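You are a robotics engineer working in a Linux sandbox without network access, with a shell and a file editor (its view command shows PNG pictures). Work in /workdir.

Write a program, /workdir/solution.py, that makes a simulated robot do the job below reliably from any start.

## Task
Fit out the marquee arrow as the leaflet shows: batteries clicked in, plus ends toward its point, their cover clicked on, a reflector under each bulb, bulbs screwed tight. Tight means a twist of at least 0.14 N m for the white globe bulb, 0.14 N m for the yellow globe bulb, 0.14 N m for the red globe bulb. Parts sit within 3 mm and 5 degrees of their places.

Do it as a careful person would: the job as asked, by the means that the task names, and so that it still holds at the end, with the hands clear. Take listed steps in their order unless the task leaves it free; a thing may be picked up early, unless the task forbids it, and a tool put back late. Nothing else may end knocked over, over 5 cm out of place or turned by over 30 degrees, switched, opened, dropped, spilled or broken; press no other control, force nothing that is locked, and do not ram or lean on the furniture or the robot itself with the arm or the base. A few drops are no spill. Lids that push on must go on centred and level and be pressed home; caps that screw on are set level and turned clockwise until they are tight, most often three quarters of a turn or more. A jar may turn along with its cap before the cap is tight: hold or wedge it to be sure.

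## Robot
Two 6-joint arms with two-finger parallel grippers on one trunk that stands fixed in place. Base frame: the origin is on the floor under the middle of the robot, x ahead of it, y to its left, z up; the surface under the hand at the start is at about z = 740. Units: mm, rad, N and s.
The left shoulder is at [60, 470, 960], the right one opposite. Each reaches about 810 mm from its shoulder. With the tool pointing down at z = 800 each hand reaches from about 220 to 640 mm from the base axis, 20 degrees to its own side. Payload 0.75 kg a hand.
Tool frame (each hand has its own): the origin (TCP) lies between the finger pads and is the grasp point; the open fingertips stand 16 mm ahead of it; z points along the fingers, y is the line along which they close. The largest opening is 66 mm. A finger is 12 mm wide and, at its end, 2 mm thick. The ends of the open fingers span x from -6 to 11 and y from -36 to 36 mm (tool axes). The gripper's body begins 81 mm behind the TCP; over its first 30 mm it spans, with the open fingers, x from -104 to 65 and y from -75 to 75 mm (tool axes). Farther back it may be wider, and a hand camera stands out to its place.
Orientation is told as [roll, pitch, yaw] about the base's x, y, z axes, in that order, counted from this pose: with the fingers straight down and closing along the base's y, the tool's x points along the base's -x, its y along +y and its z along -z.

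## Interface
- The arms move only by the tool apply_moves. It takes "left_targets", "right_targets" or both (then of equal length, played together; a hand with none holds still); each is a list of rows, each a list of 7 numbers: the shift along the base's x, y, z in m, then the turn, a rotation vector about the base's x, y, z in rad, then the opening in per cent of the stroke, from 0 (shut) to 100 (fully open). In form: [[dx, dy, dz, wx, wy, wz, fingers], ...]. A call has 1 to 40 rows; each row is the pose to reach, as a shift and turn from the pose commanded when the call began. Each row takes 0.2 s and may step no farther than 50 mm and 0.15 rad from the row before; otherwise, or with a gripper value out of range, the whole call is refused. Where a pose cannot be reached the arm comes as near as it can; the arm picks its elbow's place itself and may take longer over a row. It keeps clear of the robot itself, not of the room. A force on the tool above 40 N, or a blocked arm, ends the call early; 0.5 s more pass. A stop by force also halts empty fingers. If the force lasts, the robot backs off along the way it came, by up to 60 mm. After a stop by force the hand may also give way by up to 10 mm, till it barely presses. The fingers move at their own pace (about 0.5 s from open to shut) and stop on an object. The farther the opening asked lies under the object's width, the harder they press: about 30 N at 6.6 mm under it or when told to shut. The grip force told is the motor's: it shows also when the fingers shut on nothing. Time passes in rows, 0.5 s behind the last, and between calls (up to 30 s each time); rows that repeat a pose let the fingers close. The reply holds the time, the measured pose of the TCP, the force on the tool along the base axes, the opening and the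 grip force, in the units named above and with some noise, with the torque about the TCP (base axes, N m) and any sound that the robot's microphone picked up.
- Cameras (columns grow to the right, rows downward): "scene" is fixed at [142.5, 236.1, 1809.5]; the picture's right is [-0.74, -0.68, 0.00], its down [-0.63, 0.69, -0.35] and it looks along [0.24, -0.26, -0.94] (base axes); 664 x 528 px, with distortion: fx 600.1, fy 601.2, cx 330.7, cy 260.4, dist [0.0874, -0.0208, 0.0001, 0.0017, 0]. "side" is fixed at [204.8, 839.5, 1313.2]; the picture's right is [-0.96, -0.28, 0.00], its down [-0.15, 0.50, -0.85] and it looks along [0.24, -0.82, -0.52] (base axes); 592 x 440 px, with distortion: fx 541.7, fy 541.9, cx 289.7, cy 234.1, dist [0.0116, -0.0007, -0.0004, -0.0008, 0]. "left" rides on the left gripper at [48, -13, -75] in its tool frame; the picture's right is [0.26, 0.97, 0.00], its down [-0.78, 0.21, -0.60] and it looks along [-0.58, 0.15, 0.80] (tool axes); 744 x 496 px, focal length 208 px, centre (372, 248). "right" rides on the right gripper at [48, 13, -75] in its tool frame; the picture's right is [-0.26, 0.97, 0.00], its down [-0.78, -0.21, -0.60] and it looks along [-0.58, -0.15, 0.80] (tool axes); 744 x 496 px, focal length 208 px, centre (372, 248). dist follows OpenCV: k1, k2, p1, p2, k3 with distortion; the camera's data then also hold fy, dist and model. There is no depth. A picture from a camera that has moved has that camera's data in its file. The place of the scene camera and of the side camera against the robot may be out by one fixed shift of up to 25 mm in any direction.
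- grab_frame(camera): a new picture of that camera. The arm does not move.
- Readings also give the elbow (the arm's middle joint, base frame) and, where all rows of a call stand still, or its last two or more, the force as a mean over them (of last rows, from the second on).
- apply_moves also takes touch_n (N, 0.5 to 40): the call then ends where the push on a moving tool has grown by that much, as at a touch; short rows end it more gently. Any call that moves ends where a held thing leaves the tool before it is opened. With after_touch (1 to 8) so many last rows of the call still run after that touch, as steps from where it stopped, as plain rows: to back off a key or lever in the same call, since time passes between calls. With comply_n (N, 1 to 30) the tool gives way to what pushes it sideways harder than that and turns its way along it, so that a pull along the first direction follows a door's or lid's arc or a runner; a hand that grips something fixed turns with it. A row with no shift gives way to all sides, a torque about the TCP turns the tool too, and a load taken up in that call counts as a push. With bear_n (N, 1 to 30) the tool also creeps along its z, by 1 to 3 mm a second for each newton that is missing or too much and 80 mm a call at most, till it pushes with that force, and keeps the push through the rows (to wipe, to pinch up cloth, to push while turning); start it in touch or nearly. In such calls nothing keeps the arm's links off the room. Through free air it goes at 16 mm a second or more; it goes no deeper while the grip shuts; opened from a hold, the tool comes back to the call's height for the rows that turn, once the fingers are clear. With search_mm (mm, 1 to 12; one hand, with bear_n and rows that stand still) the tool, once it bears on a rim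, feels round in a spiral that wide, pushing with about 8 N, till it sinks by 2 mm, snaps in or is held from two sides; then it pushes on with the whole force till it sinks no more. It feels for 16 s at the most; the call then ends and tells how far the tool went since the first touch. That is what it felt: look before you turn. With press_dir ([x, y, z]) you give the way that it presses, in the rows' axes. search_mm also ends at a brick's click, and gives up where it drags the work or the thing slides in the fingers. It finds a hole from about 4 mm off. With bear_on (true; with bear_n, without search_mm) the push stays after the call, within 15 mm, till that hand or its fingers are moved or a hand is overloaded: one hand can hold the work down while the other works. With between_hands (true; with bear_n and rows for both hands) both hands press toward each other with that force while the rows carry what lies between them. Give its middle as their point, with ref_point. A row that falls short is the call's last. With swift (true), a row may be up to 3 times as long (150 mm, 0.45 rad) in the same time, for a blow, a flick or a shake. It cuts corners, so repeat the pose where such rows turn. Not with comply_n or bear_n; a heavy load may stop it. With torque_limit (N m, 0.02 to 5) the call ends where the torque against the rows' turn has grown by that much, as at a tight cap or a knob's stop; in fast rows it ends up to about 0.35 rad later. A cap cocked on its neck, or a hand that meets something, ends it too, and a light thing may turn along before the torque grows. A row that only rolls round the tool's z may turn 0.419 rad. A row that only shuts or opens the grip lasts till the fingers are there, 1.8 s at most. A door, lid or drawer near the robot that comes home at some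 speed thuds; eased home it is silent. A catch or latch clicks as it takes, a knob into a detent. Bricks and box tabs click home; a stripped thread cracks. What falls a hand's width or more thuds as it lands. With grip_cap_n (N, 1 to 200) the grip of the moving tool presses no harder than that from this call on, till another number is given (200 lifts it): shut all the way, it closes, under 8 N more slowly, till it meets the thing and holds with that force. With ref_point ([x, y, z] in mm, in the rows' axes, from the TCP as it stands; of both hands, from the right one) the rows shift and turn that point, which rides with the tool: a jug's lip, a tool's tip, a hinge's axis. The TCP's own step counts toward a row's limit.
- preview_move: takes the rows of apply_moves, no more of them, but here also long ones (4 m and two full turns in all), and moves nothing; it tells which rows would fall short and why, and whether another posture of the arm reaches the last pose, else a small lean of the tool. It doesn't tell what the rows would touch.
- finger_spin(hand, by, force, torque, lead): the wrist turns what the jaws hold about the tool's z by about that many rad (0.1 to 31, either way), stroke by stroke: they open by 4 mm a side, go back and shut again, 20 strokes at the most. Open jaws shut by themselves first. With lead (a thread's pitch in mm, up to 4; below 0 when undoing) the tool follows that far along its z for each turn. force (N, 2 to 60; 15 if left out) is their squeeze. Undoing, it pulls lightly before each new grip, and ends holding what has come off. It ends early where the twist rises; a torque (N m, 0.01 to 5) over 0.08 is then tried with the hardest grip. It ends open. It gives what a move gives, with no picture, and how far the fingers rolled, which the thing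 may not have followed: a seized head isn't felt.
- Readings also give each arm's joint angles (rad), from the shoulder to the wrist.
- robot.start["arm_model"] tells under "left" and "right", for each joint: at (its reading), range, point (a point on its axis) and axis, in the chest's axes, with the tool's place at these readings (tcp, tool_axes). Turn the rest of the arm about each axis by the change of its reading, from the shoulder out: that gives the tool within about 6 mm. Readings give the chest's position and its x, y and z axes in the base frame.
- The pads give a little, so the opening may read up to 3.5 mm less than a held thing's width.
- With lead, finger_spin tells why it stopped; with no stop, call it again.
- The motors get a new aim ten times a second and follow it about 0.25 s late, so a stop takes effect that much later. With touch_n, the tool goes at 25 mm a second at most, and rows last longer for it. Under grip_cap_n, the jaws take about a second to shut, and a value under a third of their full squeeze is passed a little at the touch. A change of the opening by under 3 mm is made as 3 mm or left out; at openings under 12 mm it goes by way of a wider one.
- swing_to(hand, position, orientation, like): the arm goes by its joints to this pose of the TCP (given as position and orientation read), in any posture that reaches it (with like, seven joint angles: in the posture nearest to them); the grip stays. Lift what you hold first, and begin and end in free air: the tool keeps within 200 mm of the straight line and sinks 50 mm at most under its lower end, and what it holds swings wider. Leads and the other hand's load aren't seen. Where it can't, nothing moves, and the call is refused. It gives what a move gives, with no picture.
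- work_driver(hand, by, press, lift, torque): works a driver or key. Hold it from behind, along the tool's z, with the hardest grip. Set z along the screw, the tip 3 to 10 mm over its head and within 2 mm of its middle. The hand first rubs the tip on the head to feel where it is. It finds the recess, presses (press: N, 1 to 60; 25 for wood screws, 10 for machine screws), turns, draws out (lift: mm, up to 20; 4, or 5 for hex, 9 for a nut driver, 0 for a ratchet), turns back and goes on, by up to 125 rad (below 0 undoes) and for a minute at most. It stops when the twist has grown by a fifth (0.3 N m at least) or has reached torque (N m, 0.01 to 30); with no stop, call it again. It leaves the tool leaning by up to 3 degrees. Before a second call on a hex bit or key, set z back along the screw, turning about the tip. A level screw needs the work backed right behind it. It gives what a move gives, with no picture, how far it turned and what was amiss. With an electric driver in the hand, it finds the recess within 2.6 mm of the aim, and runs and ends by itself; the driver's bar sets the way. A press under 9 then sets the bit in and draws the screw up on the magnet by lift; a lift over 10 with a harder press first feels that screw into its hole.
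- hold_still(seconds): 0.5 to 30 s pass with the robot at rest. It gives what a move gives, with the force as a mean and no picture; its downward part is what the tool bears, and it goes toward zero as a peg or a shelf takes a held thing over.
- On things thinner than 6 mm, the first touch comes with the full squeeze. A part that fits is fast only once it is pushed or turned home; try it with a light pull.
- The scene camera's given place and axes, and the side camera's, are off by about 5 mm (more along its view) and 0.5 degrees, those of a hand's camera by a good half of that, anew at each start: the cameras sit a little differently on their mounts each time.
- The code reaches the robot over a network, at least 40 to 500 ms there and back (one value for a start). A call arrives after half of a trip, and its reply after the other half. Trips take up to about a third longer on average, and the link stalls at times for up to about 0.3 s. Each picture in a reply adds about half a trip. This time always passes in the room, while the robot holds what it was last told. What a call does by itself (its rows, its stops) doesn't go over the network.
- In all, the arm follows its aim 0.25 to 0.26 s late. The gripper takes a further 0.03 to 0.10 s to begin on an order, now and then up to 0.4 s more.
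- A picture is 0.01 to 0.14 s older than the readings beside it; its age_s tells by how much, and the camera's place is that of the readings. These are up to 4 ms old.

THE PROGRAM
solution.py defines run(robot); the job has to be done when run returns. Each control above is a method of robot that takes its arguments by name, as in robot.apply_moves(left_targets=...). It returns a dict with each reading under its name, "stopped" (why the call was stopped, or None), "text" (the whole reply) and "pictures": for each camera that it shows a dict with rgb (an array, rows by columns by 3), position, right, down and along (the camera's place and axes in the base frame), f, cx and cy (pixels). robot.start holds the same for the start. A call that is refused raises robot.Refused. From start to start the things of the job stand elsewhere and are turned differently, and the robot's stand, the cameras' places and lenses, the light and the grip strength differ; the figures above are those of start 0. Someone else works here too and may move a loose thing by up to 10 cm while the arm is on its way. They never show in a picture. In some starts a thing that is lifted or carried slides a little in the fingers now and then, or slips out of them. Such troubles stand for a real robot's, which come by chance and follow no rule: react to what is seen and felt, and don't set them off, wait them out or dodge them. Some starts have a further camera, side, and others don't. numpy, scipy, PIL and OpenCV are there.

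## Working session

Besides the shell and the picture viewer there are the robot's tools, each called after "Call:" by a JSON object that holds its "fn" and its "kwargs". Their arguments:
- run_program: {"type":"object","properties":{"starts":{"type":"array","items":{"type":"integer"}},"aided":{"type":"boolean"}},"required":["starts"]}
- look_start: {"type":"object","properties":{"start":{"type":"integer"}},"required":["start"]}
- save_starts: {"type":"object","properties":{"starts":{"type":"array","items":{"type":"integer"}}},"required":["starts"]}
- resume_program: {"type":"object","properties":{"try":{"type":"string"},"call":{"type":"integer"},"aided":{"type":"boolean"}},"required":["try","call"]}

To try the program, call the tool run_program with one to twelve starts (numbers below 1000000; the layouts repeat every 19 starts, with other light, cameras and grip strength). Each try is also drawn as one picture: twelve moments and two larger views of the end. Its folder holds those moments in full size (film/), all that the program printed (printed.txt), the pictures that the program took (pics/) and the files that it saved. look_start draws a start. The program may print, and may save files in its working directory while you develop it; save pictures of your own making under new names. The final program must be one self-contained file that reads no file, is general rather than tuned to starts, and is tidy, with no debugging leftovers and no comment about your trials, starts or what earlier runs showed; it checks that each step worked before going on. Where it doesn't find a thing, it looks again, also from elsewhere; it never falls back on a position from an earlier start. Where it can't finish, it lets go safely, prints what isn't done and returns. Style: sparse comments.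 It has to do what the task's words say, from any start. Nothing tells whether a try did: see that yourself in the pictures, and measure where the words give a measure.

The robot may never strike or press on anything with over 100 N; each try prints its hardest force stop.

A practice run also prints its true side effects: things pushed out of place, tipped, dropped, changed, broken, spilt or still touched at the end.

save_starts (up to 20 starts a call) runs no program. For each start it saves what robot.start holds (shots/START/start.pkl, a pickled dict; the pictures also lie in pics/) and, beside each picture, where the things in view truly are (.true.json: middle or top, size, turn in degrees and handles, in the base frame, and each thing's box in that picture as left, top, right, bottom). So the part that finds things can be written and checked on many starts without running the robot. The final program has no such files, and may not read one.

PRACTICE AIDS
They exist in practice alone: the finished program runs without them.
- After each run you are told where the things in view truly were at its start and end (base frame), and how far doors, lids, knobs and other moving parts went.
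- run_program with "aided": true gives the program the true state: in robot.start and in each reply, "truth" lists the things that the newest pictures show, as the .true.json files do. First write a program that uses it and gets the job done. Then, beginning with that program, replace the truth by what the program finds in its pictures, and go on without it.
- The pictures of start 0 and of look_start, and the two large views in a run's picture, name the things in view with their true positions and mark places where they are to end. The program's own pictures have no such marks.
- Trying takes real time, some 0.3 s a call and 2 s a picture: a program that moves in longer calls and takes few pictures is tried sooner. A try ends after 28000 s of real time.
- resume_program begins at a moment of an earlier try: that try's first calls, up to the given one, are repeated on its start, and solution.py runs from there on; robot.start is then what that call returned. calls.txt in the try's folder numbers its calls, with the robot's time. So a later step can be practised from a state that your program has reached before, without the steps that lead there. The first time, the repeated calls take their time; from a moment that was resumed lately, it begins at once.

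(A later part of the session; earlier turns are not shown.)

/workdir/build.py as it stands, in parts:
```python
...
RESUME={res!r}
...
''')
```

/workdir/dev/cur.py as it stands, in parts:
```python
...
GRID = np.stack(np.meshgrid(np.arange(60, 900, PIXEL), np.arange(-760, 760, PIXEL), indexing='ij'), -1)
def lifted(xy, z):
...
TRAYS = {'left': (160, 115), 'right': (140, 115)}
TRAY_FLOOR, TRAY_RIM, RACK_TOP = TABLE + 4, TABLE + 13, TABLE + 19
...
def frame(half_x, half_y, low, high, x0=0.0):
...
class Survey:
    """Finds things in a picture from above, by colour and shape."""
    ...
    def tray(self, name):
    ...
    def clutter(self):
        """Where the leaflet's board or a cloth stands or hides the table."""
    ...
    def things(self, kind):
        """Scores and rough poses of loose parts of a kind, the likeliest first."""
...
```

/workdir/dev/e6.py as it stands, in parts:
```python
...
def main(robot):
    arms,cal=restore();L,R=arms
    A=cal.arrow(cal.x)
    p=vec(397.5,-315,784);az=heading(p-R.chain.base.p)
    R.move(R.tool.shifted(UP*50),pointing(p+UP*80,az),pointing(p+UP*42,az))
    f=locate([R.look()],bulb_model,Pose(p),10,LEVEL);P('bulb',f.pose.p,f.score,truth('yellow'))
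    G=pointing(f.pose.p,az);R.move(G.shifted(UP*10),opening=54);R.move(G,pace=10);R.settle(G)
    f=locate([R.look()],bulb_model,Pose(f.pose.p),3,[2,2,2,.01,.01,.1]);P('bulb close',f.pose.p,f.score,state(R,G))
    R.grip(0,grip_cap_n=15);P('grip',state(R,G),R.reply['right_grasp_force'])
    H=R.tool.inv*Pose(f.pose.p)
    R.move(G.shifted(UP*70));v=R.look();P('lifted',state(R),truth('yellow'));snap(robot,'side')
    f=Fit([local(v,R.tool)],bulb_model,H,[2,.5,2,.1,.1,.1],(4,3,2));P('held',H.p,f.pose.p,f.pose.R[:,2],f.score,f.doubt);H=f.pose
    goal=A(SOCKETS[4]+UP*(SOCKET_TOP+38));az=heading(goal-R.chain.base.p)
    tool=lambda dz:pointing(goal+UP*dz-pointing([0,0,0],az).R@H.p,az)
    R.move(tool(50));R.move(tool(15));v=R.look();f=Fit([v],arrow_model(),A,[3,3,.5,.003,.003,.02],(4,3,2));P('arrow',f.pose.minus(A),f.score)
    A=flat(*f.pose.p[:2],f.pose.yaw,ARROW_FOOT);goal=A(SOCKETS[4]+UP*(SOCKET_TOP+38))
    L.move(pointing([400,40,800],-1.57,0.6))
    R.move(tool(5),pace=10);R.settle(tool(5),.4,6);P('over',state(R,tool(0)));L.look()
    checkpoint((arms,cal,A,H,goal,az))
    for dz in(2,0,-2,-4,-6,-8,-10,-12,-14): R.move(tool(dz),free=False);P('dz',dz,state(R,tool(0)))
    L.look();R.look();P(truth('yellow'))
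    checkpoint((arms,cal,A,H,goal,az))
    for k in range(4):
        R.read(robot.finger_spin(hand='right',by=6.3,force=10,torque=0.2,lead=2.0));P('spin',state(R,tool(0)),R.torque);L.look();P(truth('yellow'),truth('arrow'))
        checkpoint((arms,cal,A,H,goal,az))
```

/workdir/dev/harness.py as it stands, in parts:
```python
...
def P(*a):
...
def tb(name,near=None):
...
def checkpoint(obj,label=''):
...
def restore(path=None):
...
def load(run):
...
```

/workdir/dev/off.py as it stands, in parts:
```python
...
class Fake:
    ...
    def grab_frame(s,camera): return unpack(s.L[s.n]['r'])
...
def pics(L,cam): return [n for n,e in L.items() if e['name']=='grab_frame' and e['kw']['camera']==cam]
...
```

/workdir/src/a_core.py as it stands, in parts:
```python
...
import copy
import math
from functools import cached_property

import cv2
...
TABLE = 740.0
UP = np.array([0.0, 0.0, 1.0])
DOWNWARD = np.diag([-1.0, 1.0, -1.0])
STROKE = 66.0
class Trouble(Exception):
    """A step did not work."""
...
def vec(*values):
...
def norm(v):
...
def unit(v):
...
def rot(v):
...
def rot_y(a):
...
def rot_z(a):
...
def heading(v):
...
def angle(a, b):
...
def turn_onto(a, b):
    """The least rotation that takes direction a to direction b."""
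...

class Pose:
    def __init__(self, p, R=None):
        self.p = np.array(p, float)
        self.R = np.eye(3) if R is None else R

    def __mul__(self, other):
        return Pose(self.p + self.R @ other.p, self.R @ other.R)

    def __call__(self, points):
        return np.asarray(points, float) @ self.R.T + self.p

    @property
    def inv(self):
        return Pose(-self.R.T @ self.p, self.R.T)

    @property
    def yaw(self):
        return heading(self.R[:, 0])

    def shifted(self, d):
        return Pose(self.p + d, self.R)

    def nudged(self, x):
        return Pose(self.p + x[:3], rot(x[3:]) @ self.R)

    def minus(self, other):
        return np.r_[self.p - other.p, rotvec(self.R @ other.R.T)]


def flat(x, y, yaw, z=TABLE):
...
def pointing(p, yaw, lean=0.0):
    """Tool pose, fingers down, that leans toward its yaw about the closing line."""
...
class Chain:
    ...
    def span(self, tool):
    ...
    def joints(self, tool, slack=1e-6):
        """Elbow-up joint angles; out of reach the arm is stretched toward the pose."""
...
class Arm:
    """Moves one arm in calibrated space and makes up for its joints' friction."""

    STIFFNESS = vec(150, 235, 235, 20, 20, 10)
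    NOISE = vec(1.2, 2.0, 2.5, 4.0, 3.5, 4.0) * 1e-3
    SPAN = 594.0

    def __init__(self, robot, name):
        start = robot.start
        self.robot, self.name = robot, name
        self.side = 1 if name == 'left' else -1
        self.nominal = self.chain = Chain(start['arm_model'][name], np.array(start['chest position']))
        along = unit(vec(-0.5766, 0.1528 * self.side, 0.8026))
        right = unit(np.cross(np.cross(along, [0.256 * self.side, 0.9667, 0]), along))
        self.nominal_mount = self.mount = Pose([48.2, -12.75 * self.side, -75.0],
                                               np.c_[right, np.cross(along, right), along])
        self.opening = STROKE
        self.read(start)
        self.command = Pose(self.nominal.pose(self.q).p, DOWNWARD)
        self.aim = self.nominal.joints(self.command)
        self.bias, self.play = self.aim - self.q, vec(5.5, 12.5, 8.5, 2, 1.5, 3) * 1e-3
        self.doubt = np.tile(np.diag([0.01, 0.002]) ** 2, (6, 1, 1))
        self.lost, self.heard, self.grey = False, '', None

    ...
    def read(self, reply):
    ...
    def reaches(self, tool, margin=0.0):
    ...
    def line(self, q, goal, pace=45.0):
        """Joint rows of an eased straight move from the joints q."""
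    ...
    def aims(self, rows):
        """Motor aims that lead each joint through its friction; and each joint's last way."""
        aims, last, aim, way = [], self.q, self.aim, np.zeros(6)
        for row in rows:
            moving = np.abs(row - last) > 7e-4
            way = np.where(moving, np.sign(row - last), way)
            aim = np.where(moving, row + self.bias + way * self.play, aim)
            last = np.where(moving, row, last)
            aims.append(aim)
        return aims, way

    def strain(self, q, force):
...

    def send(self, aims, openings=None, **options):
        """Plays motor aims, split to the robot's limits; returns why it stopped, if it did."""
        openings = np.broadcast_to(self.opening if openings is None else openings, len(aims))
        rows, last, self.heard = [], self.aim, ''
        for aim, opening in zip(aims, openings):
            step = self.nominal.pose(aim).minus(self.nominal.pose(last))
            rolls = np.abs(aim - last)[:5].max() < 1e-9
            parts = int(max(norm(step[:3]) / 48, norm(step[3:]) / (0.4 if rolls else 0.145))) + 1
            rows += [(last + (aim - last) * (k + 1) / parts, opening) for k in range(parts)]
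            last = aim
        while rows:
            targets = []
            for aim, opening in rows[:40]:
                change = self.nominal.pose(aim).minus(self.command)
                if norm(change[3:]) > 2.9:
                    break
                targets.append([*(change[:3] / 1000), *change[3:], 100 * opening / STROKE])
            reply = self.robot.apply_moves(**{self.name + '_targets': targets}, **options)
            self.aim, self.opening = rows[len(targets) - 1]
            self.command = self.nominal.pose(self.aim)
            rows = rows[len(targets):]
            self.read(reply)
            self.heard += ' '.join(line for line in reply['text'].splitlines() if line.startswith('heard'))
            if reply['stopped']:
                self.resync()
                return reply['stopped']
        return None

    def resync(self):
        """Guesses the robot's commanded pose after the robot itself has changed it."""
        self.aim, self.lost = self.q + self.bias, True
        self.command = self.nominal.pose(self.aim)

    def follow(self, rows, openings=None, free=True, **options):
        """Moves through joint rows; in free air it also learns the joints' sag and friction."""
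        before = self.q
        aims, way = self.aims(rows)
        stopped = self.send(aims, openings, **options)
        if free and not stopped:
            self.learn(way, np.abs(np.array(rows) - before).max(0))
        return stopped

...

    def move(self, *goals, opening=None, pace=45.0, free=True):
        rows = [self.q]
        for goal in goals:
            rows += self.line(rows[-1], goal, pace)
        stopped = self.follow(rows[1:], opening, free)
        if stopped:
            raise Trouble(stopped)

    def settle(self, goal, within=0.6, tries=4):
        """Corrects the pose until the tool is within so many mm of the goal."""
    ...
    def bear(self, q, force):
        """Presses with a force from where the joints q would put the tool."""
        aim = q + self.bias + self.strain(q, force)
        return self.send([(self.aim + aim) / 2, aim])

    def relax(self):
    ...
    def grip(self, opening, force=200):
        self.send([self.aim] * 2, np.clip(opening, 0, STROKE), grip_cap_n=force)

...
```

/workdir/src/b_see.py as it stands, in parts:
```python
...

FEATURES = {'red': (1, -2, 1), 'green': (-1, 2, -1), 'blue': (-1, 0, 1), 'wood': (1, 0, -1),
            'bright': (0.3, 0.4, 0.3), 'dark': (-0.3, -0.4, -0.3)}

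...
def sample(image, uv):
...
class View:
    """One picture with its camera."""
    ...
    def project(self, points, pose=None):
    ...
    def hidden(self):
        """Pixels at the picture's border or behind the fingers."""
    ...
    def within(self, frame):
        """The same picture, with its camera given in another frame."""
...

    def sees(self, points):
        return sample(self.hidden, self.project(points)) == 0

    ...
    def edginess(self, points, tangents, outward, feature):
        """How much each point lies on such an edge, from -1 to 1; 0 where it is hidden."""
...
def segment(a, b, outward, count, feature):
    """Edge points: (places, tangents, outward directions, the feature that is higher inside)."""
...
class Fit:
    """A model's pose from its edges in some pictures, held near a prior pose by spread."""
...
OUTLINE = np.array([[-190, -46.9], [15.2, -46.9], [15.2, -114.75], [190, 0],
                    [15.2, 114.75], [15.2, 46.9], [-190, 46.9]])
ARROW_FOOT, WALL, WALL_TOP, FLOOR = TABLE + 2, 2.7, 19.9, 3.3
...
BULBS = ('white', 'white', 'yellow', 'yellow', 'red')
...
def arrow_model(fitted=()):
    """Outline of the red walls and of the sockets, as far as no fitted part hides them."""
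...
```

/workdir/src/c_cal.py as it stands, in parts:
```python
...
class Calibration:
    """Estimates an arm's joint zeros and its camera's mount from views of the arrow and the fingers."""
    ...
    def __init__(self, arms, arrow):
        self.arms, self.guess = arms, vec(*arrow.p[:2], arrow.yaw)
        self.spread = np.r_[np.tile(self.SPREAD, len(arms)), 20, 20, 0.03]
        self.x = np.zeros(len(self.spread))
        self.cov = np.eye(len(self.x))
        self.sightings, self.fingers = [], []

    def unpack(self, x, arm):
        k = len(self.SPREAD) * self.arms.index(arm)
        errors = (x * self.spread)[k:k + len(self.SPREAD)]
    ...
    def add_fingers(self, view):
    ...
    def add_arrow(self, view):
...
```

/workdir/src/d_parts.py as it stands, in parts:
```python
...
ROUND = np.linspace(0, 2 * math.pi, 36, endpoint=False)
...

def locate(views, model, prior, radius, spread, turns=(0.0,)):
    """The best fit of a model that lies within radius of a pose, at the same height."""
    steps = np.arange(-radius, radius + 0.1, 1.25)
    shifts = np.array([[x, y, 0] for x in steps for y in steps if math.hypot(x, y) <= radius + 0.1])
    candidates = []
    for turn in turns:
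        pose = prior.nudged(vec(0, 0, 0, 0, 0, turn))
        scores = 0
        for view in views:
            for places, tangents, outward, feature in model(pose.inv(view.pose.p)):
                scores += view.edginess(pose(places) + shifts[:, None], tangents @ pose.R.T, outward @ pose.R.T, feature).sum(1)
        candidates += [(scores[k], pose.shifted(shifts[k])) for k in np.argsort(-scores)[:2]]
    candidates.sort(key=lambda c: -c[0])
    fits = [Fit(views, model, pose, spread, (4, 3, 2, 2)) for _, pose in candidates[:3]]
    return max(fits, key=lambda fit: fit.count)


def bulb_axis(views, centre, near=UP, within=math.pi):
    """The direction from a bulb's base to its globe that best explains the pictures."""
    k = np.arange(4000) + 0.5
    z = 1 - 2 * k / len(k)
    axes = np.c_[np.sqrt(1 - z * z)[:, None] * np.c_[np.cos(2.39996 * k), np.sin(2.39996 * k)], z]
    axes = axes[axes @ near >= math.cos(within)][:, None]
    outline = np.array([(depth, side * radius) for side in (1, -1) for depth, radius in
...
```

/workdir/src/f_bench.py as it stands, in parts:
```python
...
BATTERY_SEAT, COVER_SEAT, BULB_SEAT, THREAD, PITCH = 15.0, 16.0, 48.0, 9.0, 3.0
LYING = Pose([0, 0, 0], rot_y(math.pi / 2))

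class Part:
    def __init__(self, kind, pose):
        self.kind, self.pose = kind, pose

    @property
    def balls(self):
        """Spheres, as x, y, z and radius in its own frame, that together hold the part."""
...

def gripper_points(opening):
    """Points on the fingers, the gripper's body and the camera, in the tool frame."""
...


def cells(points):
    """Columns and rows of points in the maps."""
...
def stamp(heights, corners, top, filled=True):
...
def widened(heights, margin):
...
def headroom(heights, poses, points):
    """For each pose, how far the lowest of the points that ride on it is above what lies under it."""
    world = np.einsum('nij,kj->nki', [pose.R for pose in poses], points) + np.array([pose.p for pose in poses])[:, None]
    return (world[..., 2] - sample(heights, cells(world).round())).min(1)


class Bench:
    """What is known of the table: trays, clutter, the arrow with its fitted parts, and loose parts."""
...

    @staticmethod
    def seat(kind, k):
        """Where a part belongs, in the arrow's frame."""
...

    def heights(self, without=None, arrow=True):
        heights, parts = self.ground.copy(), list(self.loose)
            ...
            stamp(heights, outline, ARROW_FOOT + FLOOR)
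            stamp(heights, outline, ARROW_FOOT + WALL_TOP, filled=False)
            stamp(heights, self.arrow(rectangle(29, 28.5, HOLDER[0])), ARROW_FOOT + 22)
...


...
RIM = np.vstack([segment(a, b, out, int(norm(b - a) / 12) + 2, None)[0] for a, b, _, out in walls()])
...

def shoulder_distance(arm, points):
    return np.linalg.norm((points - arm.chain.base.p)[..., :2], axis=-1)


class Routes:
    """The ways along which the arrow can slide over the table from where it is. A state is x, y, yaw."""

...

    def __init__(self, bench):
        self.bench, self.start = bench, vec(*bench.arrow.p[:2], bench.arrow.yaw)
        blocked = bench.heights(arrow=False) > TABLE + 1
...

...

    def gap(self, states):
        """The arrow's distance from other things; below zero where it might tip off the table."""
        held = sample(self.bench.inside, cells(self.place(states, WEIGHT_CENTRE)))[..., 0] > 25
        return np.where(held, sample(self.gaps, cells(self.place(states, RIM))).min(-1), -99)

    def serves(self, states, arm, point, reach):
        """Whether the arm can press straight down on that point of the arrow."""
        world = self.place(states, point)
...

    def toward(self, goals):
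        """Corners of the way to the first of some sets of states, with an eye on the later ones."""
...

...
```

```bash
cd /workdir && ls runs; ./trc 007 | head -70; ls runs/007_start4 runs/007_start4/pics | head -40
```

```text
002_start0
003_start0
003_start13
004_start10
004_start4
005_start4
006_start4
007_start4
008_start4
009_start1
009_start4
010_start4
011_start4
012_start4
013_start4
014_start4
015_start4
[30] cover right [319.62 -317.54 800.]
[32] cover right [315. -326.9 800.]
[34] cover right [319.46 -336.34 800.]
[36] cover right [329.63 -338.71 800.]
[39] bulb up right [386.03 -314.16 845.]
[41] bulb up right [393.99 -326.31 845.]
[43] bulb lying right [551.7 -254.33 825.]
[45] bulb lying right [548. -262.91 825.]
[47] bulb lying right [551.58 -271.55 825.]
[49] bulb lying right [560.26 -275. 825.]
[51] bulb lying2 right [625.78 -326.74 830.]
[53] bulb lying2 right [628.96 -339.91 830.]
[55] rack right [476.2 -277.83 825.]
[57] rack right [481.7 -290.21 825.]
[62] battery left [292.7 325.69 790.]
[62] no reach battery
[64] battery left [278. 313.97 790.]
[66] battery left [281.66 305.37 790.]
[68] reflector left [373.44 247.9 795.]
[70] reflector left [363.01 236.48 795.]
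[70] no reach reflector
[72] holder left [431.63 126.33 800.]
[74] holder left [423.02 129.97 800.]
[76] holder left [414.41 126.33 800.]
[78] holder left [411.03 117.62 800.]
[80] holder left [414.91 109.12 800.]
[82] socket left [415.25 56.98 800.]
[82] end; real 62 s cpu 1 s
runs/007_start4:
calls.txt
cur.py.txt
film
film.png
log.pkl
pics
printed.txt
solution.py
trace.txt

runs/007_start4/pics:
035_right.json
035_right.png
039_right.json
039_right.png
041_right.json
041_right.png
044_right.json
044_right.png
046_right.json
046_right.png
050_right.json
050_right.png
053_right.json
053_right.png
056_right.json
056_right.png
058_right.json
058_right.png
061_right.json
061_right.png
063_right.json
063_right.png
066_right.json
066_right.png
068_right.json
068_right.png
071_right.json
071_right.png
```

```bash
cd /workdir && cat tmp/mont.py; cat > tmp/m1.py <<'E'
from off import *
L=load('007_start4')
ims=[]
ns=pics(L,'right')+pics(L,'left')
print(sorted(ns))
for n in [31,33,40,44,63,69,73,83]:
    n=min((k for k in ns if k>=n),default=max(ns))
    r=unpack(L[n]['r']);p=list(r['pictures'].values())[0]
    ims.append(p['rgb'][60:440,150:600,::-1].copy())
a=np.vstack([np.hstack(ims[:4]),np.hstack(ims[4:])])
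cv2.imwrite('tmp/m1.png',a)
E
./py tmp/m1.py
```

```text
import cv2,sys,numpy as np
def mont(files,out,cols=2,scale=1.0,crop=None,label=True):
    ims=[]
    for f in files:
        im=cv2.imread(f) if isinstance(f,str) else f
        if crop: im=im[crop[1]:crop[3],crop[0]:crop[2]]
        if scale!=1: im=cv2.resize(im,None,fx=scale,fy=scale,interpolation=cv2.INTER_CUBIC if scale>1 else cv2.INTER_AREA)
        im=im.copy()
        if label and isinstance(f,str): cv2.putText(im,f.split('/')[-1][:-4],(4,14),0,0.5,(0,255,255),1)
        ims.append(im)
    h=max(i.shape[0] for i in ims);w=max(i.shape[1] for i in ims)
    ims=[np.pad(i,((0,h-i.shape[0]),(0,w-i.shape[1]),(0,0))) for i in ims]
    while len(ims)%cols: ims.append(np.zeros_like(ims[0]))
    cv2.imwrite(out,np.vstack([np.hstack(ims[k:k+cols]) for k in range(0,len(ims),cols)]))
if __name__=='__main__':
    import argparse
    a=argparse.ArgumentParser();a.add_argument('f',nargs='+');a.add_argument('-c',type=int,default=2);a.add_argument('-s',type=float,default=1);a.add_argument('-r',default=None);a.add_argument('-o',default='/workdir/tmp/a.png')
    a=a.parse_args()
    mont(a.f,a.o,a.c,a.s,[int(x) for x in a.r.split(',')] if a.r else None)
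[30, 32, 34, 36, 39, 41, 43, 45, 47, 49, 51, 53, 55, 57, 62, 64, 66, 68, 70, 72, 74, 76, 78, 80, 82]
```

View /workdir/tmp/m1.png

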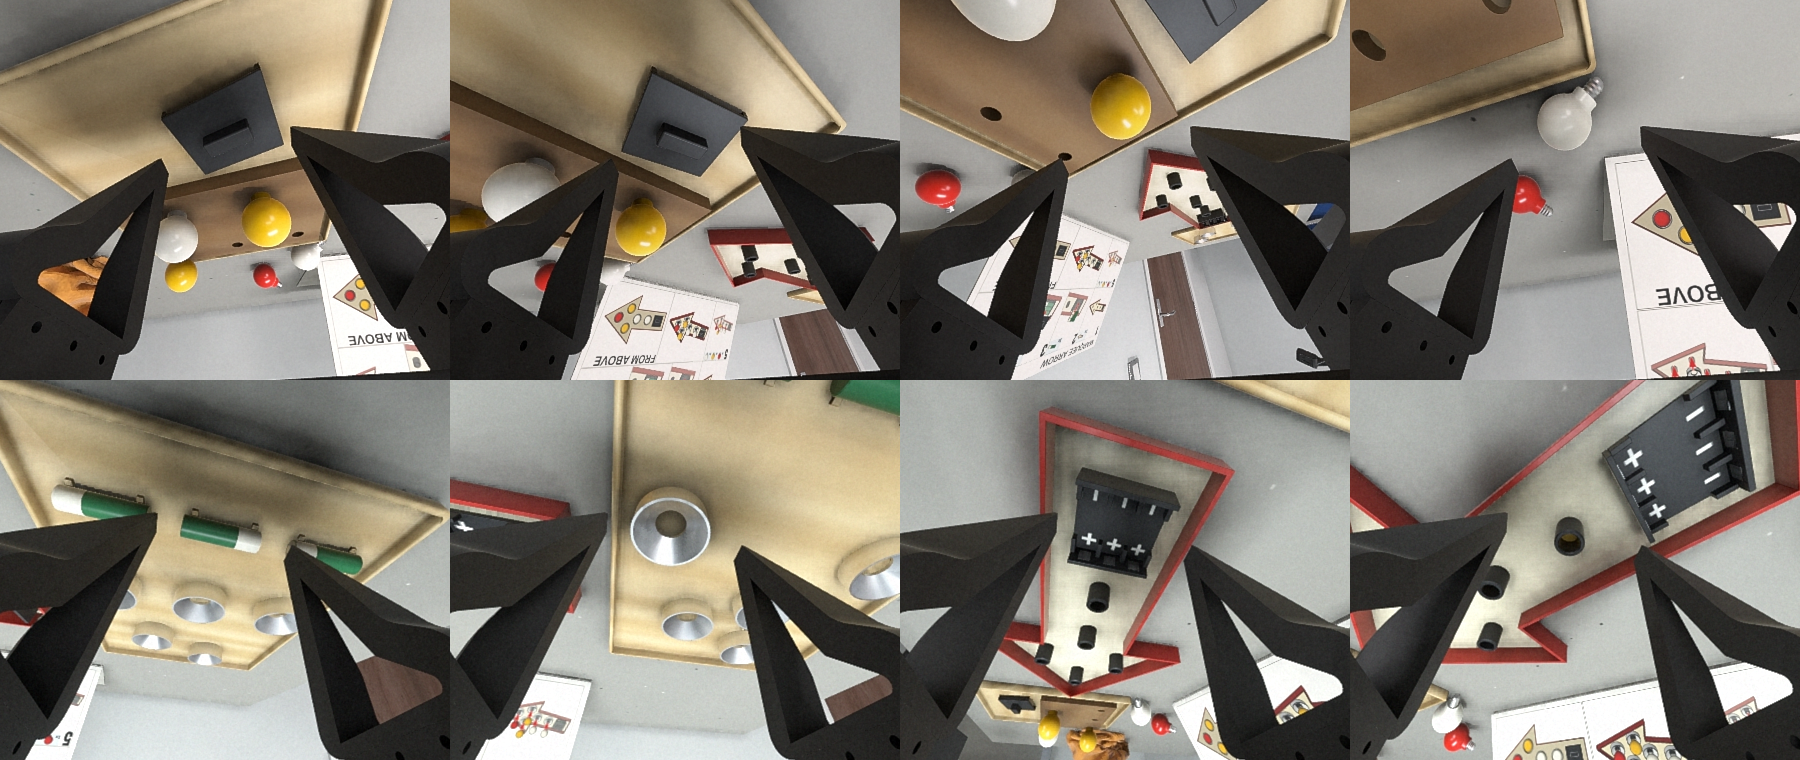

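```bash
cd /workdir && python3 - <<'E'
import re
def sub(f,a,b,n=1):
    s=open(f).read(); assert s.count(a)>=1,(f,a); open(f,'w').write(s.replace(a,b) if n==0 else s.replace(a,b,n))
f='src/a_core.py'
sub(f,"import math\nfrom functools import cached_property","import math\nfrom collections import namedtuple\nfrom functools import cached_property, lru_cache")
sub(f,"        self.lost, self.heard, self.grey = False, '', None","        self.lost, self.heard, self.held, self.load = False, '', None, np.zeros(6)")
sub(f,"[], self.q, self.aim, np.zeros(6)","[], self.q, self.aim - self.load, np.zeros(6)")
sub(f,"""            reply = self.robot.apply_moves(**{self.name + '_targets': targets}, **options)
""","""            try:
                reply = self.robot.apply_moves(**{self.name + '_targets': targets}, **options)
            except self.robot.Refused as refusal:
                raise Trouble(str(refusal))
""")
sub(f,"        self.aim, self.lost = self.q + self.bias, True\n","        self.aim, self.lost, self.load = self.q + self.bias, True, np.zeros(6)\n")
sub(f,'''    def follow(self, rows, openings=None, free=True, **options):
        """Moves through joint rows; in free air it also learns the joints' sag and friction."""
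        before = self.q
        aims, way = self.aims(rows)
        stopped = self.send(aims, openings, **options)
        if free and not stopped:
''','''    def follow(self, rows, opening=None, force=None, **options):
        """Moves through joint rows against a force; with none it learns the joints' sag and friction."""
        before = self.q
        aims, way = self.aims(rows)
        forces = np.broadcast_to(0 if force is None else force, (len(rows), 3))
        loads = np.array([self.strain(row, force) for row, force in zip(rows, forces)])
        self.load = loads[-1]
        stopped = self.send(aims + loads, opening, **options)
        if force is None and not stopped:
''')
sub(f,"    def move(self, *goals, opening=None, pace=45.0, free=True):","    def move(self, *goals, opening=None, pace=45.0, force=None):")
sub(f,"self.follow(rows[1:], opening, free)","self.follow(rows[1:], opening, force)")
sub(f,'''        aim = q + self.bias + self.strain(q, force)
''','''        self.load = self.strain(q, force)
        aim = q + self.bias + self.load
''')
sub(f,'''    def send(self, aims, openings=None, **options):''','''    def send(self, aims, opening=None, **options):''')
sub(f,'''        openings = np.broadcast_to(self.opening if openings is None else openings, len(aims))
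        rows, last, self.heard = [], self.aim, ''
        for aim, opening in zip(aims, openings):
''','''        if opening is not None:
            self.opening = min(opening, STROKE)
        rows, last, self.heard = [], self.aim, ''
        for aim in aims:
''')
sub(f,"rows += [(last + (aim - last) * (k + 1) / parts, opening) for k in range(parts)]","rows += [last + (aim - last) * (k + 1) / parts for k in range(parts)]")
sub(f,"for aim, opening in rows[:40]:","for aim in rows[:40]:")
sub(f,"100 * opening / STROKE","100 * self.opening / STROKE")
sub(f,"self.aim, self.opening = rows[len(targets) - 1]","self.aim = rows[len(targets) - 1]")
sub(f,"self.send([self.aim] * 2, np.clip(opening, 0, STROKE), grip_cap_n=force)","self.send([self.aim] * 2, opening, grip_cap_n=force)")
sub(f,'''class Pose:
''','''def framed(z, x):
    """The rotation with that z axis whose x axis is nearest to x."""
    y = unit(np.cross(z, x))
    return np.c_[np.cross(y, z), y, z]


class Pose:
''')
f='src/b_see.py'
sub(f,'''    def sees(self, points):''','''    def past(self, part):
        """The same picture, with what a part in the hand covers hidden."""
        view = copy.copy(self)
        view.hidden = self.hidden.copy()
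        centres, radii = part.pose(part.balls[:, :3]), part.balls[:, 3:]
        uv = self.project(np.vstack([centres + radii * way for way in GRIP_WAYS]), self.arm.mount)
        cv2.fillConvexPoly(view.hidden, cv2.convexHull(uv.round().astype(np.int32)), 1)
        return view

    def sees(self, points):'''.replace('GRIP_WAYS','ALL_WAYS'))
sub(f,"\nFEATURES = {","ALL_WAYS = 1.1 * unit(np.array(list(np.ndindex(3, 3, 3))) - 1.0)\n\nFEATURES = {")
f='src/c_cal.py'
sub(f,"        self.sightings, self.fingers = [], []\n","        self.sightings, self.fingers = [], []\n        for arm in arms:\n            arm.chain, arm.mount = arm.nominal, arm.nominal_mount\n")
f='src/d_parts.py'
s=open(f).read()
a=s.index("def locate(");b=s.index("def bulb_axis")
s=s[:a]+'''def disc(radius, step=1.25):
    steps = np.arange(-int(radius / step), int(radius / step) + 1) * step
    return np.array([[x, y, 0] for x in steps for y in steps if math.hypot(x, y) <= radius])


def locate(views, model, guesses, shifts, spread):
    """The best fit of a model at one of some poses, moved by one of some shifts."""
    candidates = []
    for pose in guesses:
        scores = 0
        for view in views:
            for places, tangents, outward, feature in model(pose.inv(view.pose.p)):
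                scores += view.edginess(pose(places) + shifts[:, None], tangents @ pose.R.T, outward @ pose.R.T, feature).sum(1)
        candidates += [(scores[k], pose.shifted(shifts[k])) for k in np.argsort(-scores)[:2]]
    candidates.sort(key=lambda c: -c[0])
    fits = [Fit(views, model, pose, spread, (5, 3, 2, 2)) for _, pose in candidates[:4]]
    return max(fits, key=lambda fit: fit.count)


'''+s[b:]
open(f,'w').write(s)
f='src/f_bench.py'
sub(f,'''def gripper_points(opening):''','''@lru_cache(None)
def gripper_points(opening):''')
sub(f,'''    return (world[..., 2] - sample(heights, cells(world).round())).min(1)''','''    margin = 0.06 * np.linalg.norm(points, axis=1)
    return (world[..., 2] - margin - sample(heights, cells(world).round())).min(1)''')
sub(f,'''    def heights(self, without=None, arrow=True):''','''    def ground_at(self, point):
        return float(sample(self.ground, cells([point]).round())[0])

    def serves(self, states, arm, point, reach):
        """Whether the arm can press down on that point of the arrow, in each of the arrow's states."""
        world = placed(states, point)
        near = np.linalg.norm((world - arm.chain.base.p)[..., :2], axis=-1) < reach
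        return (near & (sample(self.inside, cells(world)) > 0))[..., 0]

    def at_home(self, states, within):
        return np.linalg.norm(placed(states, OUTLINE) - placed(state_of(self.home), OUTLINE), axis=-1).max(-1) < within

    def heights(self, without=None, arrow=True, walls=True):''')
sub(f,"stamp(heights, outline, ARROW_FOOT + WALL_TOP, filled=False)","stamp(heights, outline, ARROW_FOOT + WALL_TOP * walls, filled=False)")
s=open(f).read()
a=s.index("    @staticmethod\n    def place(");b=s.index("    def gap(")
s=s[:a]+s[b:]
a=s.index("    def serves(self, states, arm, point, reach):\n        \"\"\"Whether the arm can press straight");b=s.index("    def toward(")
s=s[:a]+s[b:]
a=s.index("def shoulder_distance");b=s.index("class Routes")
s=s[:a]+'''def state_of(arrow):
    return vec(*arrow.p[:2], arrow.yaw)


def placed(states, points):
    """Where points of the arrow lie in each state."""
    x, y, yaw = np.moveaxis(np.asarray(states)[..., None], -2, 0)
    c, s, (u, v) = np.cos(yaw), np.sin(yaw), np.atleast_2d(points).T[:2]
    return lifted(np.stack([x + c * u - s * v, y + s * u + c * v], -1), TABLE)


def drag_load(before, after):
    """Force and moment about its origin that slide the arrow, per unit of friction, in its own frame."""
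    feet = lifted(OUTLINE, 0)
    ways = unit((before.inv * after)(feet) - feet)
    return ways.mean(0), np.cross(feet, ways).mean(0)[2]


'''+s[b:]
s=s.replace("self.place(","placed(").replace("vec(*bench.arrow.p[:2], bench.arrow.yaw)","state_of(bench.arrow)")
open(f,'w').write(s)
E
cat > src/g_hand.py <<'E'


# ---------------------------------------------------------------- handling

# point: the part's point that lies on the pads, at pad. rest: the height of its origin on the ground.
# rim: the height over its seat at which a part that misses is caught. through: below this it has entered.
Kind = namedtuple('Kind', 'model point pad width squeeze rest rim through turns')
KINDS = {'battery': Kind(battery_model, vec(0, 0, 0), vec(3, 0, 13.5), 14, 200, 7, 14, 9.5, [0]),
         'cover': Kind(cover_model, vec(0, 0, 15), vec(3, 0, 12), 10, 200, 0, 6, 4.5, [0, math.pi]),
         'reflector': Kind(reflector_model, vec(0, 0, 16), vec(2.5, 0, 8), 48, 12, 0, 18.5, 15.5, ROUND)}
KINDS.update(dict.fromkeys(BULBS, Kind(bulb_model, vec(0, 0, 0), vec(0, 0, 5), 40, 15, 18.5, 11.8, 10.4, -ROUND)))
IN_RACK, LYING_TILT, MOST_SLANT = RACK_TOP + 25, math.radians(69), 0.68
NO_FORCE = np.zeros(3)
ORIENTATIONS = [pointing([0, 0, 0], yaw, lean).R @ rot([roll, 0, 0]) for yaw in np.radians(np.arange(0, 360, 15))
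                for lean in (0, 0.15, -0.15, 0.3, -0.3, 0.45, -0.45, 0.58, -0.58, 0.68, -0.68) for roll in (0, 0.3, -0.3)]
WALL_GRIPS = [Pose(point - WALL / 2 * out + 9 * UP, R).shifted(R @ vec(-3, 0, -16) + 5 * abs(lean) * UP)
              for a, b, along, out in walls() for way in (1, -1) for lean in (0, 0.3, -0.3, 0.5, -0.5)
              for R in [pointing(a, heading(way * along), lean).R]
              for point in np.linspace(a + 20 * along, b - 20 * along, int(norm(b - a) / 18))]


def slant(tool):
    return angle(tool.R[:, 2], -UP)


def best(options, complaint):
    """The thing of least cost among (cost, thing) pairs."""
    if not options:
        raise Trouble(complaint)
    return min(options, key=lambda option: option[0])[1]


class Hand(Arm):
    """An arm that handles the parts on a bench. What it holds has its pose in the tool frame."""

    bench = None

    def park(self):
        goal = pointing([270, 560 * self.side, 1000], 0.2 * self.side)
        if norm(self.tool.p - goal.p) > 40:
            self.travel(goal)

    def travel(self, goal, opening=None):
        """Goes up, across and down to a pose, no higher than it has to."""
        start, level = self.tool, TABLE

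        def raised(pose):
            return pose.shifted(UP * max(0, level - pose.p[2]))

        if self.bench:
            points = gripper_points(round(max(self.width, opening or 0)))
            if self.held:
                points = np.vstack([points, self.held.surface])
            poses = [start] + [self.chain.pose(q) for q in self.line(self.q, goal, 12.0)]
            room = headroom(widened(self.bench.heights(), 10), poses, points)
            level = max(pose.p[2] - gap for pose, gap in zip(poses, room)) + 8
        goals = [raised(start)] * int(level > start.p[2] + 2) + [raised(goal)] + [goal] * int(level > goal.p[2])
        self.move(*goals, opening=opening)

    def rate(self, poses, heights, opening):
        """For each pose a cost that grows as room gets scarce; infinite if it is blocked or out of reach."""
        costs = np.array([0.0 if self.reaches(pose, 3) else np.inf for pose in poses])
        usable = np.flatnonzero(costs == 0)
        if len(usable):
            for margin, cost in ((2, np.inf), (5, 0.5), (9, 0.15)):
                room = headroom(widened(heights, margin), [poses[k] for k in usable], gripper_points(round(opening)))
                costs[usable[room < 0]] += cost
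        for k in usable:
            costs[k] += 0.02 * abs(self.chain.joints(poses[k])[5]) + 0.01 * max(0, self.chain.span(poses[k]) - 570)
        return costs

    def see_arrow(self, view):
        """Corrects the arrow's pose from a picture."""
        view = view.past(self.held) if self.held else view
        bench, model = self.bench, arrow_model(self.bench.fitted)
        fit = Fit([view], model, bench.arrow, [6, 6, 1, 0.003, 0.003, 0.04], (10, 6, 4, 3, 2))
        P('arrow', fit.pose.minus(bench.arrow) * [1, 1, 1, 1e3, 1e3, 1e3], fit.score, fit.count)  #D
        if fit.score < 0.45 or fit.count < 30:
            raise Trouble('the arrow is not where it was')
        bench.arrow = flat(*state_of(fit.pose), ARROW_FOOT)
        return fit.pose

    def see_held(self, view):
        """Corrects the held part's pose in the hand."""
        held, kind = self.held, KINDS[self.held.kind]
        if abs(self.width - kind.width + 1.5) > 3.5:
            raise Trouble(f'the {held.kind} is not between the fingers')
        point = held.pose(kind.point)
        guesses = [Pose(point * [1, 0, 1], rot_y(turn)) * held.pose.shifted(-point) for turn in (0, 0.12, -0.12, 0.25, -0.25)]
        views, spread = [view.within(self.tool)], [2, 0.5, 2, 0.04, 0.08, 0.04]
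        fit = Fit(views, kind.model, guesses[0], spread, (5, 3, 2, 2))
        wider = locate(views, kind.model, guesses, disc(8)[:, [0, 2, 1]], spread)
        fit = wider if wider.count > 1.15 * fit.count + 2 else fit
        P('held', fit.pose.p, fit.pose.R[:, 2], 'moved', fit.pose.minus(held.pose) * [1, 1, 1, 1e3, 1e3, 1e3], fit.score, fit.count, fit is wider)  #D
        if fit.score < 0.4:
            raise Trouble(f'the {held.kind} is not seen in the hand')
        held.pose = fit.pose
        if held.kind == 'battery':
            held.pose = Pose(fit.pose.p, framed(fit.pose.R[:, 2], UP))

    # Taking a part

    def inspect(self, part):
        """Finds a loose part's exact pose from above it."""
        kind, pose = KINDS[part.kind], part.pose
        guesses = [pose.nudged(vec(0, 0, rise, 0, 0, turn)) for rise in (0, 5, -5)
                   for turn in ((0,) if part.kind == 'reflector' else (0, 0.09, -0.09, 0.18, -0.18))]
        fit = locate([self.look()], kind.model, guesses, disc(12), [4, 4, 3, 0.03, 0.03, 0.08])
        P('inspect', part.kind, fit.pose.p, fit.pose.R[:, 2], 'from', fit.pose.p - pose.p, fit.score, fit.count, tb(part.kind, pose.p))  #D
        if fit.score < 0.5 or fit.count < 15:
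            raise Missing(part)
        part.pose = fit.pose
        if part.kind == 'battery':
            part.pose = Pose(fit.pose.p, framed(fit.pose.R[:, 2], -UP))

    def inspect_bulb(self, part):
        """Finds a bulb's globe and, from several sides unless it stands in the rack, its axis."""
        bench, views, centre = self.bench, [], part.pose.p
        ray = (centre - part.eye) / (centre - part.eye)[2]
        guesses = [Pose(centre + ray * (z - centre[2])) for z in TABLE + np.arange(18, 64, 6)]
        for _ in range(4):
            poses = [Pose(centre + 62 * UP - 5 * R[:, 2], R) for R in ORIENTATIONS]
            costs = self.rate(poses, bench.heights(), STROKE) + [slant(pose) for pose in poses]
            costs -= [min([norm(pose(self.mount.p) - view.pose.p) / 60 for view in views], default=0) for pose in poses]
            self.travel(best([option for option in zip(costs, poses) if option[0] < 9], 'a bulb is out of reach'), STROKE)
            views.append(self.look())
            fit = locate(views, globe_model, guesses, disc(3 if views[1:] else 12), [4, 4, 4, 0.01, 0.01, 0.01])
            P('globe', fit.pose.p, 'from', fit.pose.p - centre, fit.score, fit.count, tb(part.kind, centre))  #D
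            if fit.score < 0.5 or fit.count < 15:
                raise Missing(part)
            centre, guesses = fit.pose.p, [fit.pose]
            part.pose, ground = Pose(centre), bench.ground_at(centre)
            if ground == RACK_TOP and abs(centre[2] - IN_RACK) < 3:
                return
            if views[1:]:
                axis, score = bulb_axis(views, centre)
                P('axis', axis, math.degrees(angle(axis, UP)), score)  #D
                if score > 5 * len(views) + 2 or (score > 9 and len(views) == 4):
                    guess = Pose(centre, turn_onto(UP, axis))
                    part.pose = Fit(views, bulb_model, guess, [1, 1, 1, 0.08, 0.08, 0.08], (3, 2, 2)).pose
                    return
        if centre[2] - ground < 28:
            raise Trouble('the base of a bulb is not seen')

    def grasps(self, part):
        """Costs and tool poses for gripping a loose part."""
        kind, axes = KINDS[part.kind], part.pose.R
        if part.kind in BULBS:
            turns = [R for R in ORIENTATIONS if abs(R[:, 1] @ axes[:, 2]) < 0.4]
        else:
            level = axes @ LYING.R.T if part.kind == 'battery' else axes
            turns = [level @ pointing(UP, yaw, lean).R for lean in (0, 0.15, -0.15, 0.3, -0.3, 0.45, -0.45)
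                     for yaw in (ROUND[::2] if part.kind == 'reflector' else (0, math.pi))]
        poses = [Pose(part.pose(kind.point) - R @ kind.pad, R) for R in turns]
        costs = self.rate(poses, self.bench.heights(part), kind.width + 12)
        return [(cost + slant(pose) ** 2, pose) for cost, pose in zip(costs, poses) if cost < np.inf]

    def placings(self, held, seat, heights):
        """Costs and tool poses for a held part in a seat, for each turn of it that fits."""
        kind = KINDS[held.kind]
        poses = [seat * Pose([0, 0, 0], rot_z(turn)) * held.pose.inv for turn in kind.turns]
        clear = UP * (kind.rim if held.kind == 'battery' else 0)
        return self.rate([pose.shifted(clear) for pose in poses], heights, kind.width + 8), poses

    def grasp_for(self, part, seat):
        """The best grasp from which a part can go straight into its seat, or None."""
        heights, options = self.bench.heights(part), []
        for cost, tool in self.grasps(part):
            held = Part(part.kind, tool.inv * part.pose)
            if part.kind in BULBS:
                base = -held.pose.R[:, 2]
                if angle(base, UP) > MOST_SLANT or (base[0] < 0.1 and angle(part.pose.R[:, 2], UP) > 0.1):
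                    continue
                cost += 1.5 * angle(base, UP) ** 2 + 0.5 * abs(base[1])
            options.append((cost, tool, held))
        found = []
        for cost, tool, held in sorted(options, key=lambda option: option[0])[:60]:
            if found and cost > min(total for total, _ in found):
                break
            if part.kind in BULBS:
                extra = 0 if len(self.stroke(held, seat, heights)) > 5 else np.inf
            else:
                extra = self.placings(held, seat, heights)[0].min()
            found += [(cost + extra, tool)] * bool(extra < np.inf)
        return best(found, None) if found else None

    def take(self, part, seat):
        """Picks a part up; tells whether it is held so that it can go into its seat."""
        kind = KINDS[part.kind]
        opening = kind.width + 14

        def choose():
            tool = self.grasp_for(part, seat)
            return tool or best(self.grasps(part), f'a {part.kind} cannot be gripped'), tool is not None

        if part.kind in BULBS:
            self.inspect_bulb(part)
        else:
            self.travel(choose()[0].shifted(40 * UP), STROKE)
            self.inspect(part)
        tool, direct = choose()
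        P('grasp', tool.p, 'slant', slant(tool), 'axis in hand', tool.R.T @ part.pose.R[:, 2], direct)  #D
        self.travel(tool.shifted(40 * UP), opening)
        self.move(tool.shifted(8 * UP))
        fit = Fit([self.look()], kind.model, part.pose, [3, 3, 2, 0.02, 0.02, 0.02], (6, 4, 3, 2))
        P('near', fit.pose.p - part.pose.p, fit.score, fit.count)  #D
        if fit.score < 0.4:
            raise Missing(part)
        tool, part.pose = tool.shifted(fit.pose.p - part.pose.p), fit.pose
        self.move(tool, pace=12.0)
        self.settle(tool, 0.9)
        self.grip(0, kind.squeeze)
        P('gripped', self.width, self.reply[self.name + '_grasp_force'], self.tool.minus(tool)[:3])  #D
        self.bench.loose.remove(part)
        if abs(self.width - kind.width + 1.5) > 3.5:
            self.grip(opening)
            raise Trouble(f'the fingers missed the {part.kind}')
        self.held = Part(part.kind, self.tool.inv * part.pose)
        self.move(self.tool.shifted(28 * UP))
        self.see_held(self.look())
        return direct

    # Putting it in or down

    def let_go(self, wider=8):
        self.relax()
        self.grip(self.width + wider)
        self.held = None

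    def put_down(self, seat=None):
        """Lays the held part on free ground; a bulb so that it can be taken for its seat from there."""
        bench, held, kind = self.bench, self.held, KINDS[self.held.kind]
        heights = bench.heights()
        free = (widened(heights, 44) + widened(-heights, 44) < 1) & (bench.inside > 40) & (heights < TRAY_FLOOR + 0.5)
        spots = lifted(GRID[::12, ::12][free[::12, ::12]], TABLE)
        spots = sorted(spots, key=lambda spot: norm((spot - self.tool.p)[:2]) - 60 * (bench.ground_at(spot) - TABLE))
        resting = LYING_TILT if held.kind in BULBS else math.pi / 2 * (held.kind == 'battery')
        tilts = np.array([abs(angle(R @ held.pose.R[:, 2], UP) - resting) for R in ORIENTATIONS])
        turns = [(2 * tilt, R) for tilt, R in zip(tilts, ORIENTATIONS) if tilt < tilts.min() + 0.15]
        options, tried = [], 0
        for spot in spots:
            lowest = [(held.surface @ R[2]).min() for _, R in turns]
            poses = [Pose([*(spot - R @ held.pose.p)[:2], bench.ground_at(spot) - low], R) for (_, R), low in zip(turns, lowest)]
            costs = self.rate(poses, heights, kind.width + 12) + [cost + slant(pose) ** 2 for (cost, _), pose in zip(turns, poses)]
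            ways = set()
            for k in np.argsort(costs)[:np.isfinite(costs).sum()]:
                part = Part(held.kind, poses[k] * held.pose)
                way = round(heading(part.pose.R[:, 2]) / 0.8)
                if way not in ways:
                    ways.add(way)
                    tried += 1
                    if held.kind in BULBS:
                        part.pose = Pose(part.pose.p, rot_z(heading(part.pose.R[:, 2])) @ rot_y(LYING_TILT))
                    options.append((costs[k] + 9 * (seat is not None and not self.grasp_for(part, seat)), (poses[k], part)))
            if tried > 60 or any(cost < 9 for cost, _ in options):
                break
        tool, part = best(options, f'there is no room to put the {held.kind} down')
        P('put down', tool.p, slant(tool), (tool.R @ held.pose.R)[:, 2], tried, min(cost for cost, _ in options))  #D
        self.travel(tool.shifted(20 * UP))
        self.move(tool, pace=12.0, force=NO_FORCE)
        self.let_go(14)
        self.move(self.tool.shifted(40 * UP))
        part.eye = part.pose.p + UP
        bench.loose.append(part)

    def aim_at(self, k):
        """From over seat k: the seat's pose and the tool's pose for it, both as a new picture has them."""
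        view = self.look()
        self.see_held(view)
        seen = self.see_arrow(view)
        local = self.bench.seat(self.held.kind, k)
        seat = Pose(seen(local.p), self.bench.arrow.R @ local.R)
        return seat, self.placing(seat, True)

    def placing(self, seat, near=False):
        """The tool's pose that puts the held part in a seat; with near, the one closest to its present pose."""
        heights = self.bench.heights()
        costs, poses = self.placings(self.held, seat, heights)
        if near:
            tool = min(poses, key=lambda pose: norm(pose.minus(self.tool)[3:]))
            if self.chain.span(tool) > self.SPAN + 5 or slant(tool) > MOST_SLANT + 0.15:
                raise Trouble('the seat is out of reach')
            return tool
        if self.held.kind in BULBS:
            return best([(0, pose) for pose in self.stroke(self.held, seat, heights)[:1]], 'the socket is out of reach')
        return best([option for option in zip(costs, poses) if option[0] < np.inf], 'the seat is out of reach')

    def enter(self, k):
        """Lowers the held part past the rim of seat k, trying beside the aim where it is caught."""
        kind = KINDS[self.held.kind]
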